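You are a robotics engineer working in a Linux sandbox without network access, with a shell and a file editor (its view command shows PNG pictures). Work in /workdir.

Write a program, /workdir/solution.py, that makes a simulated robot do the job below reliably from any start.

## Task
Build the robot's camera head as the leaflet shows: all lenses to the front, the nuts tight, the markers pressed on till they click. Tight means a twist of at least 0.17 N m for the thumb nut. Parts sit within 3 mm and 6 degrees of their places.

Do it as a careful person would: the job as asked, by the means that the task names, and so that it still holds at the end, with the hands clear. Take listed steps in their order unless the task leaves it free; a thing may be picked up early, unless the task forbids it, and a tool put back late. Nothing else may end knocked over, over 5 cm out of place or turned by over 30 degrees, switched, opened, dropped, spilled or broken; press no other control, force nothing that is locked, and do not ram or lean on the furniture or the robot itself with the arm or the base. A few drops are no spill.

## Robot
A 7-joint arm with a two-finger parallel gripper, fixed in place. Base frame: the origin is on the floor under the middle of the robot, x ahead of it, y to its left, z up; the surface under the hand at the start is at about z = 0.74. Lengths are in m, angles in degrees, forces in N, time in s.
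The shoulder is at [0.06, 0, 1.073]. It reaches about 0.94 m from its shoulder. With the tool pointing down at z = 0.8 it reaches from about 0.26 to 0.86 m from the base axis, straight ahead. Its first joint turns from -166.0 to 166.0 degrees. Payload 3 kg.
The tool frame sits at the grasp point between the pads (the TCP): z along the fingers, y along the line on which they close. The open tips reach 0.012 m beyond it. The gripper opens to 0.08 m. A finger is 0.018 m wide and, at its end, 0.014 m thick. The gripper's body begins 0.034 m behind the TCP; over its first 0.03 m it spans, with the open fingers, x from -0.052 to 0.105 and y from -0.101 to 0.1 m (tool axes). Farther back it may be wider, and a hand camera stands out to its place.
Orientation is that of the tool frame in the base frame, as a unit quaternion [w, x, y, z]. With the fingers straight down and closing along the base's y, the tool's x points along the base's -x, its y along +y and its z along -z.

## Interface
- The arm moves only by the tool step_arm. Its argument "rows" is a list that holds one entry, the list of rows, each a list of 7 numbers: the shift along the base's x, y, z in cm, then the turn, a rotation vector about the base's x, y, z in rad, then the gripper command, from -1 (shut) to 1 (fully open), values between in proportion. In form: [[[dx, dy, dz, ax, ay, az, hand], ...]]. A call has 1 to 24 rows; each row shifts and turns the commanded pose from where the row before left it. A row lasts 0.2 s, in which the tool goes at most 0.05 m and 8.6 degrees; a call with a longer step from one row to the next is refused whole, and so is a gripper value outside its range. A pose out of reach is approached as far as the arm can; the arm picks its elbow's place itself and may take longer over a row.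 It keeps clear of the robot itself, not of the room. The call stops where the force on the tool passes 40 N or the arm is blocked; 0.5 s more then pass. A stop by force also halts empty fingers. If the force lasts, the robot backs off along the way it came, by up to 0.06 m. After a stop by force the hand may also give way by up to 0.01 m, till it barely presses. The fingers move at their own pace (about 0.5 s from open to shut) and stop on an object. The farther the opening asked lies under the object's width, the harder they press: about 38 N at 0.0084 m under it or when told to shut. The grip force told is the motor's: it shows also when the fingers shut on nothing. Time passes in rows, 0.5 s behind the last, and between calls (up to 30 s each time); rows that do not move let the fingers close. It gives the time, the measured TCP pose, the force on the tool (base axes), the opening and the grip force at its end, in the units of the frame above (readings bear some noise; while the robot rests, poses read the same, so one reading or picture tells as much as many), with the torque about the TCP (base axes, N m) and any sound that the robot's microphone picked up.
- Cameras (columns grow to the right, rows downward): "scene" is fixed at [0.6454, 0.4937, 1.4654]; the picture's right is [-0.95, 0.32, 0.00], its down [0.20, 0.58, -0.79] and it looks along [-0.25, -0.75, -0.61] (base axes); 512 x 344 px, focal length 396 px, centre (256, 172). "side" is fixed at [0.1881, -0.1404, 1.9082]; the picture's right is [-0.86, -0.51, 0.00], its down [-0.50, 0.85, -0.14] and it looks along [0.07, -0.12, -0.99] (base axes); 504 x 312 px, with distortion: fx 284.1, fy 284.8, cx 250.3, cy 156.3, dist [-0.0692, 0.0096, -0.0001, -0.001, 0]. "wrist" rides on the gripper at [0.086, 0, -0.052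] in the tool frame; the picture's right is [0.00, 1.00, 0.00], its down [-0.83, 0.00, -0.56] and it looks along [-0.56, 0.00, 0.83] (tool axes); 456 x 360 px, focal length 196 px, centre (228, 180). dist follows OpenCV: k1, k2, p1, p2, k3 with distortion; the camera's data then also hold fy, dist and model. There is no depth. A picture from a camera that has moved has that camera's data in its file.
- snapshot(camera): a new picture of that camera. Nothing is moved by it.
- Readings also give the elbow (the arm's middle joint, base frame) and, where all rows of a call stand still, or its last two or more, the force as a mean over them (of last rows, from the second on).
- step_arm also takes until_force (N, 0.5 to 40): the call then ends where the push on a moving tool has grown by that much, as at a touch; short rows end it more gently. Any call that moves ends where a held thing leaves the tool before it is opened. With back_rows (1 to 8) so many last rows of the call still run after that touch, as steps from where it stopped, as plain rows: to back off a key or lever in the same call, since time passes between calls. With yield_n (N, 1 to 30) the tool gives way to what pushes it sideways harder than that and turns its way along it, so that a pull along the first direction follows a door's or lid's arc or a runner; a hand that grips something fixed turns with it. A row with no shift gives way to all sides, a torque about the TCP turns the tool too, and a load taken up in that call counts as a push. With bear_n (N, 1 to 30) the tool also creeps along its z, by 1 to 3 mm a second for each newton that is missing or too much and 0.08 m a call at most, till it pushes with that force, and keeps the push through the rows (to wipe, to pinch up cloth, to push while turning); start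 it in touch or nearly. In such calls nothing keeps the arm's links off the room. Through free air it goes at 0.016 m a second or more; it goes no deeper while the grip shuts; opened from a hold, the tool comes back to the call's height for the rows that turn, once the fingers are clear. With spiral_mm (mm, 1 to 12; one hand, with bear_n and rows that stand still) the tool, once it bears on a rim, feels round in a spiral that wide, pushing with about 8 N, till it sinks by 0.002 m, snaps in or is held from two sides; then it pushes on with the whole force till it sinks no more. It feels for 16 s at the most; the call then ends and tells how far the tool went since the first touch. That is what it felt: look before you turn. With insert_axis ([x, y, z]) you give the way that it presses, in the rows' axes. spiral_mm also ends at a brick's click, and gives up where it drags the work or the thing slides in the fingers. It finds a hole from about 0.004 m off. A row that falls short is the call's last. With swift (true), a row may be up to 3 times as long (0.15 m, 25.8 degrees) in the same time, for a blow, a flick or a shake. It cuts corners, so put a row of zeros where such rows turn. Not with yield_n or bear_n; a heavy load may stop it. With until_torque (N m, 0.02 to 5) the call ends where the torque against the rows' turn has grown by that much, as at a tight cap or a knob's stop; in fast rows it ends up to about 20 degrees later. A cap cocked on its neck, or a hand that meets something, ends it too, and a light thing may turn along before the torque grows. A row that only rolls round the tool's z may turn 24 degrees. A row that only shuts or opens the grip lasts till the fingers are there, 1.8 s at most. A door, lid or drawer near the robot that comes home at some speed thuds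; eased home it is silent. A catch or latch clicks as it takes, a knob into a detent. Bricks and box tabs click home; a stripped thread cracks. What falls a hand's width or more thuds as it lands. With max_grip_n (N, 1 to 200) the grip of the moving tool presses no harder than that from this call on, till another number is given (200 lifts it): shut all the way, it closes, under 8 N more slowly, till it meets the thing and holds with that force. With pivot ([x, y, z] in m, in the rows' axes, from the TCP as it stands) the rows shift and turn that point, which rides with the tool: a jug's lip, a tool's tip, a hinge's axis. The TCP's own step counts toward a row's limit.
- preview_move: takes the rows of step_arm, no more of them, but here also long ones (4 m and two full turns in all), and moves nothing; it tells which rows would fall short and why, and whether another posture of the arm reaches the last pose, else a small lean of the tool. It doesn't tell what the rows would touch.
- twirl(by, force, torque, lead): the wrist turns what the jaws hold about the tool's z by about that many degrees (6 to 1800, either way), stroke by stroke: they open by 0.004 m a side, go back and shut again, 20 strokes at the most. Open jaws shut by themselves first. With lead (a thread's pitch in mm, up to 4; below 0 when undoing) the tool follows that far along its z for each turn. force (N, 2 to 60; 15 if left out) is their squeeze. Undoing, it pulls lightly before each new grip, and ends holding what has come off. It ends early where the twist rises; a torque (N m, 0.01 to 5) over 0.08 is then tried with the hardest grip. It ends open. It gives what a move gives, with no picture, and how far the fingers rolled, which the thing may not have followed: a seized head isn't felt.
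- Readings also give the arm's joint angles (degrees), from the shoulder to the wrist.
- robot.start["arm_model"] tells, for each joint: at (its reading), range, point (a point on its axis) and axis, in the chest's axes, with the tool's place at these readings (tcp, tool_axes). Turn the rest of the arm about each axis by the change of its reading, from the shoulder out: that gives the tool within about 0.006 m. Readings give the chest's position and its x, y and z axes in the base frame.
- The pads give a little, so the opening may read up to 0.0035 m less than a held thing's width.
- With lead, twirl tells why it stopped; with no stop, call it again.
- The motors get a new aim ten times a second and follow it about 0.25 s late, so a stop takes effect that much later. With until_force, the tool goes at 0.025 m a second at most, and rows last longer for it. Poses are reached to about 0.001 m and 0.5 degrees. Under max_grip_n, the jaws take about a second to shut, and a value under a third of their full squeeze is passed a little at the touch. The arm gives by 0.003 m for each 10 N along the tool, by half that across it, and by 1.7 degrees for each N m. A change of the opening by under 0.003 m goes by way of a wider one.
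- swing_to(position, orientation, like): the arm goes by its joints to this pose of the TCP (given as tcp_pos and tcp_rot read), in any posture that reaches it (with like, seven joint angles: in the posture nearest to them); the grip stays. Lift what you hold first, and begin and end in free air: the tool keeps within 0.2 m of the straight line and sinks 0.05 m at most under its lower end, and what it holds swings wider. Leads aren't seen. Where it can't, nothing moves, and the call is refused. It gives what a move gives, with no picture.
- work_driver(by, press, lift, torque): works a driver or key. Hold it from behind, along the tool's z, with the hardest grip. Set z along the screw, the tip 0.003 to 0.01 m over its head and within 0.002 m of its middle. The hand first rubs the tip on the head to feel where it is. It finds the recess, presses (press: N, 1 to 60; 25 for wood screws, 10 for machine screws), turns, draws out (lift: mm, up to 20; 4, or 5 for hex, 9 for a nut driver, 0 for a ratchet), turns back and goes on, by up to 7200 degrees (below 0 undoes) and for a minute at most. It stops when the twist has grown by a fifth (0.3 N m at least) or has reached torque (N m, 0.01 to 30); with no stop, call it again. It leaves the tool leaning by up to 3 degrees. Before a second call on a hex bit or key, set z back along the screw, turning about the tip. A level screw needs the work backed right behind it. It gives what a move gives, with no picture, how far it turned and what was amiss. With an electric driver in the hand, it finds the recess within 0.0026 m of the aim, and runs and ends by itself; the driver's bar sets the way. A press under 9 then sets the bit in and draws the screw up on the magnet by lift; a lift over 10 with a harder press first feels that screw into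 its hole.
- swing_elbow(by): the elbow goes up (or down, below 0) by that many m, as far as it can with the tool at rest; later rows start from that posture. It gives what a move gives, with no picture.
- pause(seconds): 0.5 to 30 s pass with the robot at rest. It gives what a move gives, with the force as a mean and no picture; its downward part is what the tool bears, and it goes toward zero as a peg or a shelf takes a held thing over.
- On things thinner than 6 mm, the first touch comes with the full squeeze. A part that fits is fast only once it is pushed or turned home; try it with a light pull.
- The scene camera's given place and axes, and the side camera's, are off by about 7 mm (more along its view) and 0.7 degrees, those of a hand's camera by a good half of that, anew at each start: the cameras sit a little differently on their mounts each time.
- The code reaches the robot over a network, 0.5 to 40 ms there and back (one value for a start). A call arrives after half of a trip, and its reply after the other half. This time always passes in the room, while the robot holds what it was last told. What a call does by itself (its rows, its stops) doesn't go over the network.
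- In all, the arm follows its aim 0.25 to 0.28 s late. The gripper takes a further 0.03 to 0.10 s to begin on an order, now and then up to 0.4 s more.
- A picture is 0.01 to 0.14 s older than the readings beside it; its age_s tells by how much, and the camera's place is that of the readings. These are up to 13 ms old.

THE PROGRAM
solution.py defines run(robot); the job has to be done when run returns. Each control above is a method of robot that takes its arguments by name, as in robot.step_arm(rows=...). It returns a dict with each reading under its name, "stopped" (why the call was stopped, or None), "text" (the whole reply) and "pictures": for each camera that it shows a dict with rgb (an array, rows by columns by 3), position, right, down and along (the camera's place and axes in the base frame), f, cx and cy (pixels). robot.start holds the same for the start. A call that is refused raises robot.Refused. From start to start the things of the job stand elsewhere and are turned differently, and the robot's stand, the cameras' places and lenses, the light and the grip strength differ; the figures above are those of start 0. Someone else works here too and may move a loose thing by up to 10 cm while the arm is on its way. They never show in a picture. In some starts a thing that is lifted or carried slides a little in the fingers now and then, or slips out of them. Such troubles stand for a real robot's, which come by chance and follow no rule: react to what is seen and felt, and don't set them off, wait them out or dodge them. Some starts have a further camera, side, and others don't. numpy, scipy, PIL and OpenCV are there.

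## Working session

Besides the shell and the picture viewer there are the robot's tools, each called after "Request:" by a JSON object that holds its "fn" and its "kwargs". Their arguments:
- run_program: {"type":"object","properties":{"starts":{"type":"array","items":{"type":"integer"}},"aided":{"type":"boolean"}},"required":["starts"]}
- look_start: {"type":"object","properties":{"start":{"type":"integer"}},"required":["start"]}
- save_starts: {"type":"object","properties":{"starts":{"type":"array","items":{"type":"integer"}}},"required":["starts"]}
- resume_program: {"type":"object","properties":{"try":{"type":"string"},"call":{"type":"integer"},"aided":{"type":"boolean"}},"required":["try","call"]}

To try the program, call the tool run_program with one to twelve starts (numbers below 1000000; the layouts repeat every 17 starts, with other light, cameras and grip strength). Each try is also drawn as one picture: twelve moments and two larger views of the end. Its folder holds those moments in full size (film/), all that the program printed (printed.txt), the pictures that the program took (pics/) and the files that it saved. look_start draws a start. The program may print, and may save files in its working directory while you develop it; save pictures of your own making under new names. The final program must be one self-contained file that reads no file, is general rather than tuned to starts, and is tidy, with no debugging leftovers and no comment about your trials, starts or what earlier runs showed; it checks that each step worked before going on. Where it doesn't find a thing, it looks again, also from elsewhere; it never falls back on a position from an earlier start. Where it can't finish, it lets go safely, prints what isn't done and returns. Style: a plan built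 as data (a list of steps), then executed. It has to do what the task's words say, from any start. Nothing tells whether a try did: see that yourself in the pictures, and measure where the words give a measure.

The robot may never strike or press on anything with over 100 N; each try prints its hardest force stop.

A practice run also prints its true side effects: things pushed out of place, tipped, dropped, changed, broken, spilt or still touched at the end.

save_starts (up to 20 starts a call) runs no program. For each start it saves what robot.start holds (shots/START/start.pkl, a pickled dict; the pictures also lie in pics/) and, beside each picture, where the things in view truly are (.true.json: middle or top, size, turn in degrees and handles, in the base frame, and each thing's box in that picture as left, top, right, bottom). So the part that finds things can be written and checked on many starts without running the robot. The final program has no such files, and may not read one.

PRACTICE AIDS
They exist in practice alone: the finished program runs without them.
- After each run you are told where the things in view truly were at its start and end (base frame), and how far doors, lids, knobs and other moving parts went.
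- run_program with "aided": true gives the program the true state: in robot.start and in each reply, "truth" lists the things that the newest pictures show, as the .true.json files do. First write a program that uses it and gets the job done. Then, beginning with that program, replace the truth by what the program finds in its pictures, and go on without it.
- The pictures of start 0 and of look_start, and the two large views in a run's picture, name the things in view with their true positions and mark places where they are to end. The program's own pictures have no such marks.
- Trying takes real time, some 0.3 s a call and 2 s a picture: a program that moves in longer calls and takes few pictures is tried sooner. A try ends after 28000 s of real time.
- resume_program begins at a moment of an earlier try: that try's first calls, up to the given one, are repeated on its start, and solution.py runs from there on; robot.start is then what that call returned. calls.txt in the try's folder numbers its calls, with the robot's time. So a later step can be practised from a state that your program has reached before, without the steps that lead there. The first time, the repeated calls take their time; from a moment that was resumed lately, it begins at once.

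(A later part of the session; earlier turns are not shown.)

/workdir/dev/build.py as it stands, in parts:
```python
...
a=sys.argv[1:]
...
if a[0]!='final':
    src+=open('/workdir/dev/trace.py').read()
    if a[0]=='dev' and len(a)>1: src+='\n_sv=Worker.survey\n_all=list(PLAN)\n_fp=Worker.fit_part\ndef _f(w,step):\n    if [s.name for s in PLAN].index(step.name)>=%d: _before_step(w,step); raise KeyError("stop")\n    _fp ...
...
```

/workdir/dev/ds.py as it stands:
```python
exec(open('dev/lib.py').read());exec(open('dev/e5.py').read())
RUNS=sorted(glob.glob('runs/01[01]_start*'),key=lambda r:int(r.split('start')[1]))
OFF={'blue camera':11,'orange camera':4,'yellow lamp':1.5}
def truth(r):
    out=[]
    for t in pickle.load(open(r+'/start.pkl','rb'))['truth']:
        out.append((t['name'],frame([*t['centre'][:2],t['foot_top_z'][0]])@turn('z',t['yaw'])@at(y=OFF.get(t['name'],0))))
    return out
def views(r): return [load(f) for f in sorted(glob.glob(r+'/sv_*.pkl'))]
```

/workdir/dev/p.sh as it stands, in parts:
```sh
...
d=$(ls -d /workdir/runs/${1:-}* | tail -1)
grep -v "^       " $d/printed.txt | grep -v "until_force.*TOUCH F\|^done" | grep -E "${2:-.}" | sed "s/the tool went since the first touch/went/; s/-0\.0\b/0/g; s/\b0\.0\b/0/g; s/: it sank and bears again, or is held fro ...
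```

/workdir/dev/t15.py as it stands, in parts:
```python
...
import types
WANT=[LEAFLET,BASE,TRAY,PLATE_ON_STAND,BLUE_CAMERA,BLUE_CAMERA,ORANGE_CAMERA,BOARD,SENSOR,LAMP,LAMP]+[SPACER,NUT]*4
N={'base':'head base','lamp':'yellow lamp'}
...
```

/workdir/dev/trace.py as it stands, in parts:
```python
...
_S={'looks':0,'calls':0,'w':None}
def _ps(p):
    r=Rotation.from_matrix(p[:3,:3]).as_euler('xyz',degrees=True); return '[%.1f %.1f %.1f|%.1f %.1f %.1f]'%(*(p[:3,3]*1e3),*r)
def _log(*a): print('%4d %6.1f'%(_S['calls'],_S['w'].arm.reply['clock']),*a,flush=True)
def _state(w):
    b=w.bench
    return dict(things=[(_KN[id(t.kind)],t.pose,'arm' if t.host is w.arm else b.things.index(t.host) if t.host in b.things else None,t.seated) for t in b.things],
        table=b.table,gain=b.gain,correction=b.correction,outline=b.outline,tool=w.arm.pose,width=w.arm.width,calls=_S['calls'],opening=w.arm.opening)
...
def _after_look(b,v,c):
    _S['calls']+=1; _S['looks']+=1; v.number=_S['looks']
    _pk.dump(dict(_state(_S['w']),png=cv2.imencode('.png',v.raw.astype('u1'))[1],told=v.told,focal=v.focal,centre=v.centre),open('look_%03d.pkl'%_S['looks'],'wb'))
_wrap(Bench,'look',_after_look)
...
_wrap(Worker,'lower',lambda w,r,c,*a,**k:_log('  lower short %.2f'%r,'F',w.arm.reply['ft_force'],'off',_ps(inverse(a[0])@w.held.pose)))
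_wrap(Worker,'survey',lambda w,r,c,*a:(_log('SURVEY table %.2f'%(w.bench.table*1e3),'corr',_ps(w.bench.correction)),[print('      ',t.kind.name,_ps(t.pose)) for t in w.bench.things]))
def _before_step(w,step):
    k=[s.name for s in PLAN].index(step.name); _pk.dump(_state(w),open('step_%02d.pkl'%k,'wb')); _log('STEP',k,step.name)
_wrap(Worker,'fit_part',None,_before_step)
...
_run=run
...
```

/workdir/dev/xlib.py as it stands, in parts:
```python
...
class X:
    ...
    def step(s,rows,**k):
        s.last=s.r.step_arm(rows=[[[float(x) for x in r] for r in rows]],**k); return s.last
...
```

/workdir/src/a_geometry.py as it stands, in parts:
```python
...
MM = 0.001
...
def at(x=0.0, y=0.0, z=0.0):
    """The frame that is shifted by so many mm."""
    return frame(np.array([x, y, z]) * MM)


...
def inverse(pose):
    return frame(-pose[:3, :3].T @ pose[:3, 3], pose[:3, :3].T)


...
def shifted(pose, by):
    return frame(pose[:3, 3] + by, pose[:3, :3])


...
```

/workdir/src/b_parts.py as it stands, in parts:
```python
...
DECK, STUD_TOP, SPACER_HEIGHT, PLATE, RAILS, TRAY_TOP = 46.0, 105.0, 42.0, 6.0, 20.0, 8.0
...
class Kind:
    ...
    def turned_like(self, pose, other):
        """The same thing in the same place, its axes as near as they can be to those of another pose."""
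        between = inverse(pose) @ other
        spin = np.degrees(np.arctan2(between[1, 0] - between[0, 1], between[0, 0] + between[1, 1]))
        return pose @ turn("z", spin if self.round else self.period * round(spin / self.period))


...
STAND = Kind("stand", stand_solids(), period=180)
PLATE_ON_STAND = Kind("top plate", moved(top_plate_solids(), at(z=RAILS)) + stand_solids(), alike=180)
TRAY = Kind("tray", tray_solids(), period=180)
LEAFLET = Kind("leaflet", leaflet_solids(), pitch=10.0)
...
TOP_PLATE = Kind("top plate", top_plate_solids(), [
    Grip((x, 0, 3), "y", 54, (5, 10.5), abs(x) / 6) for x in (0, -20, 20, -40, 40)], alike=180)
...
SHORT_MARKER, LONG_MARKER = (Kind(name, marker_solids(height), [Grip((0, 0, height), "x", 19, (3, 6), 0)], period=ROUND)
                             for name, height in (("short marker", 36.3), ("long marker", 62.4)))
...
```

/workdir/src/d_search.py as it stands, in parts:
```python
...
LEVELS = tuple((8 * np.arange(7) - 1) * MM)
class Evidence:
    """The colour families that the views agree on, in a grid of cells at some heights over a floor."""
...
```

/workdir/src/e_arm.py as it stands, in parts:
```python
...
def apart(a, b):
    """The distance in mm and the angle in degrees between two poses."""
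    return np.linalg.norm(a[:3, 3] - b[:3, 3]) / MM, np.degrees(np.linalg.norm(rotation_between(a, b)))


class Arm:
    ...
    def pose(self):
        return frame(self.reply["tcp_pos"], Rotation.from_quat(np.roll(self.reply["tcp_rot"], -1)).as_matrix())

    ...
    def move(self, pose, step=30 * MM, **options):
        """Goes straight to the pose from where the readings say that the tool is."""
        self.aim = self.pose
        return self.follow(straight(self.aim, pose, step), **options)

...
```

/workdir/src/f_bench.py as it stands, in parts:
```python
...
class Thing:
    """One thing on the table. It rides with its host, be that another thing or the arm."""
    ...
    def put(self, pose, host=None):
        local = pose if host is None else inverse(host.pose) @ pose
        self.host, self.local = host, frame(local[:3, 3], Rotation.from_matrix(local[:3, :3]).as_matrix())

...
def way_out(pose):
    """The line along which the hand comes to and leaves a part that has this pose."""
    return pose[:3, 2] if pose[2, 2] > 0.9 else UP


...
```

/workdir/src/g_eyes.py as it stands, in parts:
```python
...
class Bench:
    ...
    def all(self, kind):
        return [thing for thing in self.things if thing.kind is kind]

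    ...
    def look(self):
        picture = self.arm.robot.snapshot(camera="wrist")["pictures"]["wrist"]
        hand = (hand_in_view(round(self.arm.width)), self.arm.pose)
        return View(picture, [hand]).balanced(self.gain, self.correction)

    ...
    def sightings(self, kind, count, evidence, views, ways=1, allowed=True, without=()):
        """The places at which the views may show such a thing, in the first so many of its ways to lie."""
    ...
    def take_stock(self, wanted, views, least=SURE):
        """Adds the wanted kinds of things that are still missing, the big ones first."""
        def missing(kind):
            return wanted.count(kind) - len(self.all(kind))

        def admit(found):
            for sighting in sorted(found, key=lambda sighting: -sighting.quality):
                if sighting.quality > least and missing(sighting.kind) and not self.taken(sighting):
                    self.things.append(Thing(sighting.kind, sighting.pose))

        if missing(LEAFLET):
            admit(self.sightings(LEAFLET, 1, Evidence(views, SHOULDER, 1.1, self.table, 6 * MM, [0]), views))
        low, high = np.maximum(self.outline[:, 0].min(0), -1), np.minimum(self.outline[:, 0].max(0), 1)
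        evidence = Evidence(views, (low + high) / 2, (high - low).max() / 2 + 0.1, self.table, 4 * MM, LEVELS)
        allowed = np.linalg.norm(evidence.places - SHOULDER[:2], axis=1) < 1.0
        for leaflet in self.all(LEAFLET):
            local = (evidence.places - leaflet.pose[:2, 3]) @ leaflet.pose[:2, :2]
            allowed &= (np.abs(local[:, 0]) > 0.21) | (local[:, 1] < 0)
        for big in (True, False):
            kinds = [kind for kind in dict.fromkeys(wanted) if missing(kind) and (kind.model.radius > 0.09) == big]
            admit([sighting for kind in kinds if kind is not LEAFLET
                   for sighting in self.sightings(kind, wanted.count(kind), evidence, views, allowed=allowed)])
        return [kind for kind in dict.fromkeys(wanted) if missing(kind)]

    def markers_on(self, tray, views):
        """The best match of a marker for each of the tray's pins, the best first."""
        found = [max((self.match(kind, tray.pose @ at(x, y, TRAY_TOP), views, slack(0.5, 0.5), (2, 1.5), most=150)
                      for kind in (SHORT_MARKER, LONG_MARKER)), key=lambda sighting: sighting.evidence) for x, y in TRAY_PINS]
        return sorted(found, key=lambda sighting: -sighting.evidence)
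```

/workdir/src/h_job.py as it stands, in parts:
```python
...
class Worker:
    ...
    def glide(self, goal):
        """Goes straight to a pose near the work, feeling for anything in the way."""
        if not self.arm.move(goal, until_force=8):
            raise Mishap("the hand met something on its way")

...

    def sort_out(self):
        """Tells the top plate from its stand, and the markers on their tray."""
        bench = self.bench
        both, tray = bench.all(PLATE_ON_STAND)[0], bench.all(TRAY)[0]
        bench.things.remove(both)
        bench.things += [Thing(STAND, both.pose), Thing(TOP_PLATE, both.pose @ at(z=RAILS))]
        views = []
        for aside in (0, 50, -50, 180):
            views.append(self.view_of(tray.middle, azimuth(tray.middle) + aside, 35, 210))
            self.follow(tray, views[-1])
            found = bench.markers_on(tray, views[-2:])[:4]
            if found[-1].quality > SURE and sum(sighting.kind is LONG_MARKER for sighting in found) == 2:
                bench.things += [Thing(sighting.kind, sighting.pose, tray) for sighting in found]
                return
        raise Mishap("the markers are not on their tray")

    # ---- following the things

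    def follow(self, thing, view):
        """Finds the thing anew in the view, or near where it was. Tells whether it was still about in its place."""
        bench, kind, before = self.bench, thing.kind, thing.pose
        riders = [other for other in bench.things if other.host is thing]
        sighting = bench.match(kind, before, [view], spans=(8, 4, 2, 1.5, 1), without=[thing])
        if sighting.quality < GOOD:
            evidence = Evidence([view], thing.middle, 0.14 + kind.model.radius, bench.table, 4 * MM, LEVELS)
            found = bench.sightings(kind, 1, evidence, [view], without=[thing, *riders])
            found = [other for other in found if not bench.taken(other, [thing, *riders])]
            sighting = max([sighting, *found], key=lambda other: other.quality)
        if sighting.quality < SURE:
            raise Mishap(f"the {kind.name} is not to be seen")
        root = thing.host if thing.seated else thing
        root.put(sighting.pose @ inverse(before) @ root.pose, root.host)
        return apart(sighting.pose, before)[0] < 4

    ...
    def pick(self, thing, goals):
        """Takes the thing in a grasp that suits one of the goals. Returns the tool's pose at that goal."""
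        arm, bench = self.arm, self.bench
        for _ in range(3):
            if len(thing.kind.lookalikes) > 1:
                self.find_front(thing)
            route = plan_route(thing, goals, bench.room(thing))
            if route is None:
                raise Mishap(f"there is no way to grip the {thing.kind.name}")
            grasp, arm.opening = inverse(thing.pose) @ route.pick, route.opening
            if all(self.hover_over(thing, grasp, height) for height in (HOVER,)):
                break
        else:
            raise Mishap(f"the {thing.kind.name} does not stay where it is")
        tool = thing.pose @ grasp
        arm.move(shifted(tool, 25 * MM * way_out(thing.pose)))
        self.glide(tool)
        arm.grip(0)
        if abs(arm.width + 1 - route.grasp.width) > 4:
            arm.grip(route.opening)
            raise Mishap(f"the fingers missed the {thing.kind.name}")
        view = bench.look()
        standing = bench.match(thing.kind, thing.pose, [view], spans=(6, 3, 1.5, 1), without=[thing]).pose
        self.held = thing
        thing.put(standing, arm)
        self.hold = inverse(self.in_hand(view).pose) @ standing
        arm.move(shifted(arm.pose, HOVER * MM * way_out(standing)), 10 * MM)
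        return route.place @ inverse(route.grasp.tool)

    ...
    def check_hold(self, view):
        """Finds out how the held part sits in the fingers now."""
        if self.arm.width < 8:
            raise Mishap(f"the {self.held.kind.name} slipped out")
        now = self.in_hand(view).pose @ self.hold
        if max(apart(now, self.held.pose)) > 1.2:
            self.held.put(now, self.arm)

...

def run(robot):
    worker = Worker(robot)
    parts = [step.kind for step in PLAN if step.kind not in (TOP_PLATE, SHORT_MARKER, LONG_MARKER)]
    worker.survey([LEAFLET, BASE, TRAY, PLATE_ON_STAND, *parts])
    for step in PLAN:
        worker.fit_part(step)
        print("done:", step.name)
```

```bash
cd /workdir && cat > dev/ed.py <<'E'
def sub(f,a,b):
    f='/workdir/src/'+f if '/' not in f else f
    s=open(f).read(); assert s.count(a)==1,(f,a[:60],s.count(a)); open(f,'w').write(s.replace(a,b))
def cut(f,a,b,new=''):
    """replace from the start of a up to (not including) b"""
    f='/workdir/src/'+f if '/' not in f else f
    s=open(f).read(); assert s.count(a)==1,(f,a[:60],s.count(a)); i=s.index(a); j=s.index(b,i+1) if b else len(s); open(f,'w').write(s[:i]+new+s[j:])
E
python - <<'E'
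exec(open('dev/ed.py').read())
cut('g_eyes.py','\n    def markers_on',None)
cut('h_job.py','    def sort_out','    # ---- following','''    def sort_out(self):
        """Tells the top plate from its stand."""
        bench = self.bench
        both = bench.all(PLATE_ON_STAND)[0]
        bench.things.remove(both)
        bench.things += [Thing(STAND, both.pose), Thing(TOP_PLATE, both.pose @ at(z=RAILS))]

''')
sub('h_job.py','''        root.put(sighting.pose @ inverse(before) @ root.pose, root.host)
        return apart(sighting.pose, before)[0] < 4''','''        now = kind.turned_like(sighting.pose, before)
        root.put(now @ inverse(before) @ root.pose, root.host)
        return np.all(np.less(apart(now, before), (4, 6)))''')
sub('h_job.py','''        arm.move(shifted(tool, 25 * MM * way_out(thing.pose)))
''','''        self.glide(shifted(tool, 25 * MM * way_out(thing.pose)))
''')
sub('h_job.py','if step.kind not in (TOP_PLATE, SHORT_MARKER, LONG_MARKER)]','if step.kind is not TOP_PLATE]')
sub('h_job.py','''        if max(apart(now, self.held.pose)) > 1.2:''','''        if np.any(np.greater(apart(now, self.held.pose), (1.8, 4))):''')
# trace: log to a file, keep truth
f='dev/trace.py'
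sub(f,"def _log(*a): print('%4d %6.1f'%(_S['calls'],_S['w'].arm.reply['clock']),*a,flush=True)",'''import builtins as _B
_LOG=open('log.txt','w')
def _log(*a): _B.print('%4d %6.1f'%(_S['calls'],_S['w'].arm.reply['clock']),*a,flush=True,file=_LOG)
_TR=[]
def _truth(r):
    T=r.get('truth') or []
    if isinstance(T,dict): T=[t for v in T.values() for t in v]
    _S['truth']=T; used=set()
    for t in T:
        c=np.array(t.get('centre',[0,0,0])); C=[(np.linalg.norm(c-o['centre']),i) for i,o in enumerate(_TR) if o['name']==t['name']]
        if C and min(C)[0]<.003 and abs(_TR[min(C)[1]].get('tilt',0)-t.get('tilt',0))<5: continue
        if np.linalg.norm(c-_S['w'].arm.pose[:3,3])<.03 and _S['w'].held: continue
        K=[(np.linalg.norm(c-x.middle),x) for x in _S['w'].bench.things if x.kind.name.split()[-1]==t['name'].split()[-1]]
        if K and min(k[0] for k in K)>.006 and _S.get('surveyed'): _log('  TRUTH',t['name'],t['centre'],'yaw',t.get('yaw'),'tilt',t.get('tilt'),'off %.0f'%(min(k[0] for k in K)*1e3))
        _TR.append(t)
''')
sub(f,"_pk.dump(dict(_state(_S['w']),png","_pk.dump(dict(_state(_S['w']),truth=_S.get('truth'),png")
sub(f,"[print('      ',t.kind.name,_ps(t.pose)) for t in w.bench.things]","_S.update(surveyed=1),[_B.print('       ',t.kind.name,_ps(t.pose),file=_LOG) for t in w.bench.things]")
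sub(f,'''def run(robot):
    try: _run(robot)''','''class _Spy:
    def __init__(s,r): s._r=r
    def __getattr__(s,n): return getattr(s._r,n)
    def snapshot(s,**k):
        r=s._r.snapshot(**k)
        try: _truth(r)
        except Exception as e: _log('truth?',repr(e),str(r.get('truth'))[:200])
        return r
def print(*a,**k):
    _log('PRINT',*a)
    if a[:1]!=('done:',): _B.print(*a,**k)
def run(robot):
    robot=_Spy(robot)
    try: _run(robot); _B.print('END at %.0f s'%_S['w'].arm.reply['clock'])
    except Mishap as e:
        _B.print('MISHAP',e,'in step',_S.get('step')); _tb.print_exc(file=_LOG); _LOG.flush(); robot.snapshot(camera='scene'); _S['calls']+=1; _S['w'].bench.look()''')
sub(f,"_log('STEP',k,step.name)","_log('STEP',k,step.name); _S['step']=k")
sub('dev/p.sh','printed.txt |','log.txt |')
E
python dev/build.py dev && cat > dev/t17.py <<'E'
exec(open('dev/ds.py').read())
E
sed -i 's/WANT=\[LEAFLET,BASE,TRAY,PLATE_ON_STAND,/WANT=[LEAFLET,BASE,TRAY,PLATE_ON_STAND,SHORT_MARKER,SHORT_MARKER,LONG_MARKER,LONG_MARKER,/' dev/t15.py
(python dev/t15.py 0 1 2 3 4 5 6 7 8 > /tmp/o1 2>&1 &  python dev/t15.py 9 10 11 12 13 14 15 16 17 > /tmp/o2 2>&1; wait; cat /tmp/o1 /tmp/o2 | cut -c1-230)
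```

```text
1607 lines
_start0 13s [] le0.59 tr0.96 ba0.85 to0.80 de0.84 sh0.82 lo0.82 sh0.79 th0.74(86,0) bl0.74 th0.74 la0.72 ci0.71 th0.70 bl0.70 la0.66 lo0.70 or0.65 sp0.62 sp0.59 th0.59 sp0.53 sp0.52
_start1 10s [] le0.67 tr0.96 to0.88 ba0.87 de0.90 lo0.86 th0.82 sh0.83 th0.81(92,0) th0.79 or0.79 sh0.81 bl0.78 bl0.76 sp0.76 th0.74 la0.73 la0.72 sp0.71 lo0.72 sp0.63 ci0.60 sp0.59
_start2 10s [] le0.68 tr0.94 ba0.83 to0.79 la0.80 sh0.79 ci0.76 th0.75 th0.75 de0.73(0,-179) lo0.74 sh0.77 bl0.71 th0.69 bl0.69 la0.67 th0.64(122,0) sp0.61 sp0.60 or0.60 sp0.60 sp0.59 lo0.62
_start3 10s [] le0.69 tr0.96 ba0.79 to0.67 sh0.79 sh0.77 de0.77(0,179) la0.76 or0.75 lo0.77 la0.73 bl0.70 lo0.70 bl0.67 th0.64(53,0) ci0.61 th0.58 sp0.52 sp0.52 sp0.50 sp0.45 th0.42 th0.41
_start4 12s ['long marker'] le0.66 tr0.93 ba0.73 to0.59 la0.73 la0.72 or0.70 th0.69 th0.69 th0.67(55,0) th0.67 bl0.67 sh0.66 bl0.64 lo0.62 de0.61(0,-179) sh0.64 sp0.50 ci0.48 sp0.44 sp0.39 sp0.37
_start5 12s [] le0.75 tr0.92 ba0.79 to0.64 de0.79(1,-179) sh0.77 la0.77 lo0.76 lo0.76 or0.75 th0.73 th0.73(69,0) bl0.72 sh0.72 bl0.71 th0.70 th0.69 ci0.70 la0.65 sp0.56 sp0.55 sp0.54 sp0.51
_start6 11s ['short marker'] le0.62 tr0.93 ba0.85 to0.66 lo0.85 th0.83(99,0) lo0.83 th0.80 sh0.79 bl0.78 th0.75 de0.75 or0.75 bl0.74 la0.73 sp0.70 sp0.66 sp0.65 ci0.61 sp0.54 th0.53 la0.52(3,168)
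_start7 10s ['short marker'] le0.67 tr0.93 ba0.79 to0.75 de0.86 th0.81 or0.80 lo0.77 sh0.79 th0.75 la0.75 bl0.72 th0.72(91,0) la0.71 th0.70 lo0.69 bl0.69 ci0.69 sp0.62 sp0.60 sp0.57 sp0.57
_start8 11s [] le0.57 tr0.97 ba0.86 to0.80 th0.91 th0.88(78,0) de0.86 th0.86 th0.85 sh0.82 lo0.80 sh0.80 bl0.77 lo0.75 or0.78 bl0.74 la0.72 sp0.71 la0.71 ci0.69 sp0.59 sp0.59 sp0.54
_start9 13s [] le0.61 tr0.95 ba0.84 to0.81 de0.91 sh0.86 th0.84 sh0.83 lo0.84 th0.83 th0.80 bl0.80 th0.78(69,0) la0.77 or0.77 lo0.76 la0.76 ci0.72 bl0.71 sp0.66 sp0.65 sp0.59 sp0.52
start10 9s ['long marker'] le0.64 tr0.92 ba0.81 to0.76 de0.80 la0.79 sh0.78 sh0.77 or0.76 th0.74(104,0) th0.70 th0.69 bl0.70 ci0.69 la0.66 bl0.66 sp0.55 sp0.53 sp0.52 th0.51 sp0.49
start11 10s [] le0.74 tr0.95 ba0.82 to0.75 de0.88 sh0.78 sh0.77 la0.76 la0.73 th0.75 or0.74 th0.74 bl0.74 lo0.78 ci0.71 bl0.69 th0.68 lo0.69 th0.66(68,0) sp0.59 sp0.60 sp0.59 sp0.55
start12 9s [] le0.62 tr0.96 ba0.86 to0.85 sh0.83 sh0.83 th0.82 th0.81(122,0) lo0.83 lo0.80 th0.80 bl0.77 sp0.74 bl0.74 or0.73 ci0.71 de0.68(0,-179) th0.67 sp0.67 la0.66 sp0.71 la0.62 sp0.57
start13 11s [] le0.70 tr0.94 ba0.81 to0.68 de0.82 sh0.78 sh0.75 bl0.74 la0.74 la0.74 bl0.73 or0.73 th0.71 th0.67 lo0.66 ci0.60 th0.58 sp0.58 lo0.54 sp0.54 sp0.54 sp0.49 th0.44(123,0)
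start14 12s [] le0.67 tr0.95 ba0.83 to0.77 or0.83 la0.81 sh0.79 bl0.77 lo0.76 sh0.76 th0.76 th0.76(84,0) th0.75 th0.72 bl0.71 la0.70 lo0.70 de0.68 ci0.64 sp0.61 sp0.59 sp0.59 sp0.60
start15 13s [] le0.63 tr0.94 ba0.83 to0.75 de0.81 or0.81 lo0.81 la0.77 sh0.78 sh0.76 la0.76 th0.75 bl0.75 th0.75 th0.74(52,0) th0.73 bl0.73 sp0.66 lo0.70 ci0.62 sp0.59 sp0.55 sp0.52
start16 11s [] le0.61 tr0.94 ba0.83 to0.73 sh0.78 de0.77 sh0.77 or0.74 bl0.73 bl0.71 th0.71(64,0) th0.70 th0.69 lo0.77 la0.68 la0.67 ci0.65 th0.66 sp0.60 lo0.65 sp0.52 sp0.52 sp0.51
start26 10s [] le0.61 tr0.93 ba0.85 to0.82 de0.90 th0.90 th0.88(69,0) la0.82 th0.81 bl0.78 sh0.79 or0.77 lo0.78 sp0.76 la0.75 sh0.75 bl0.75 sp0.72 ci0.71 lo0.69 th0.70 sp0.68 sp0.61
```

```bash
cd /workdir && python - <<'E'
exec(open('dev/ed.py').read())
sub('g_eyes.py','''            admit([sighting for kind in kinds if kind is not LEAFLET
                   for sighting in self.sightings(kind, wanted.count(kind), evidence, views, allowed=allowed)])''','''            floors = [(evidence, allowed)] + [(Evidence(views, tray.middle, 0.14, self.table + TRAY_TOP * MM, 4 * MM, LEVELS), True)
                                              for tray in self.all(TRAY) if not big]
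            admit([sighting for kind in kinds if kind is not LEAFLET for floor, where in floors
                   for sighting in self.sightings(kind, wanted.count(kind), floor, views, allowed=where)])''')
E
(python dev/t15.py 4 6 7 3 > /tmp/o1 2>&1 &  python dev/t15.py 10 11 13 2 > /tmp/o2 2>&1; wait; cat /tmp/o1 /tmp/o2 | cut -c1-230); python dev/build.py dev
```

```text
_start4 17s [] le0.66 tr0.93 ba0.73 to0.59 la0.73 la0.72 or0.70 th0.69 th0.69 th0.67(55,0) th0.67 bl0.67 sh0.66 bl0.64 lo0.62 de0.61(0,-179) sh0.64 lo0.54 sp0.50 ci0.48 sp0.44 sp0.39 sp0.37
_start6 14s [] le0.62 tr0.94 ba0.85 to0.66 lo0.85 th0.83(99,0) sh0.81 lo0.83 th0.80 sh0.79 bl0.78 th0.75 de0.75 or0.75 bl0.74 la0.73 sp0.70 sp0.66 sp0.65 ci0.61 sp0.54 th0.53 la0.52(3,168)
_start7 14s [] le0.67 tr0.95 ba0.79 to0.75 de0.86 th0.81 or0.80 lo0.77 sh0.79 th0.75 la0.75 sh0.76 bl0.72 th0.72(91,0) la0.71 th0.70 lo0.69 bl0.69 ci0.69 sp0.62 sp0.60 sp0.61 sp0.57
_start3 12s [] le0.69 tr0.96 ba0.79 to0.67 sh0.79 sh0.77 de0.77(0,179) la0.76 or0.75 lo0.77 la0.73 bl0.70 lo0.70 bl0.67 th0.64(53,0) ci0.61 th0.58 sp0.52 sp0.52 sp0.50 sp0.45 th0.42 th0.41
start10 16s [] le0.64 tr0.96 ba0.81 to0.76 de0.80 la0.79 sh0.78 sh0.77 or0.76 th0.74(104,0) th0.70 th0.69 bl0.70 lo0.72 ci0.69 la0.66 bl0.66 sp0.55 lo0.57 sp0.53 sp0.52 th0.51 sp0.49
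start11 14s [] le0.74 tr0.95 ba0.82 to0.75 de0.88 sh0.78 sh0.77 la0.76 la0.73 th0.75 or0.74 th0.74 bl0.74 lo0.78 ci0.71 bl0.69 th0.68 lo0.69 th0.66(68,0) sp0.59 sp0.60 sp0.59 sp0.55
start13 15s [] le0.70 tr0.94 ba0.81 to0.68 de0.82 sh0.78 sh0.75 bl0.74 la0.74 la0.74 bl0.73 or0.73 th0.71 th0.67 lo0.66 ci0.60 th0.58 sp0.58 lo0.54 sp0.52 sp0.54 sp0.49 th0.44(123,0)
_start2 12s [] le0.68 tr0.94 ba0.83 to0.79 la0.80 sh0.79 ci0.76 th0.75 th0.75 de0.73(0,-179) lo0.74 sh0.77 bl0.71 th0.69 bl0.69 la0.67 th0.64(122,0) sp0.61 sp0.60 or0.60 sp0.60 sp0.59 lo0.62
1609 lines
```

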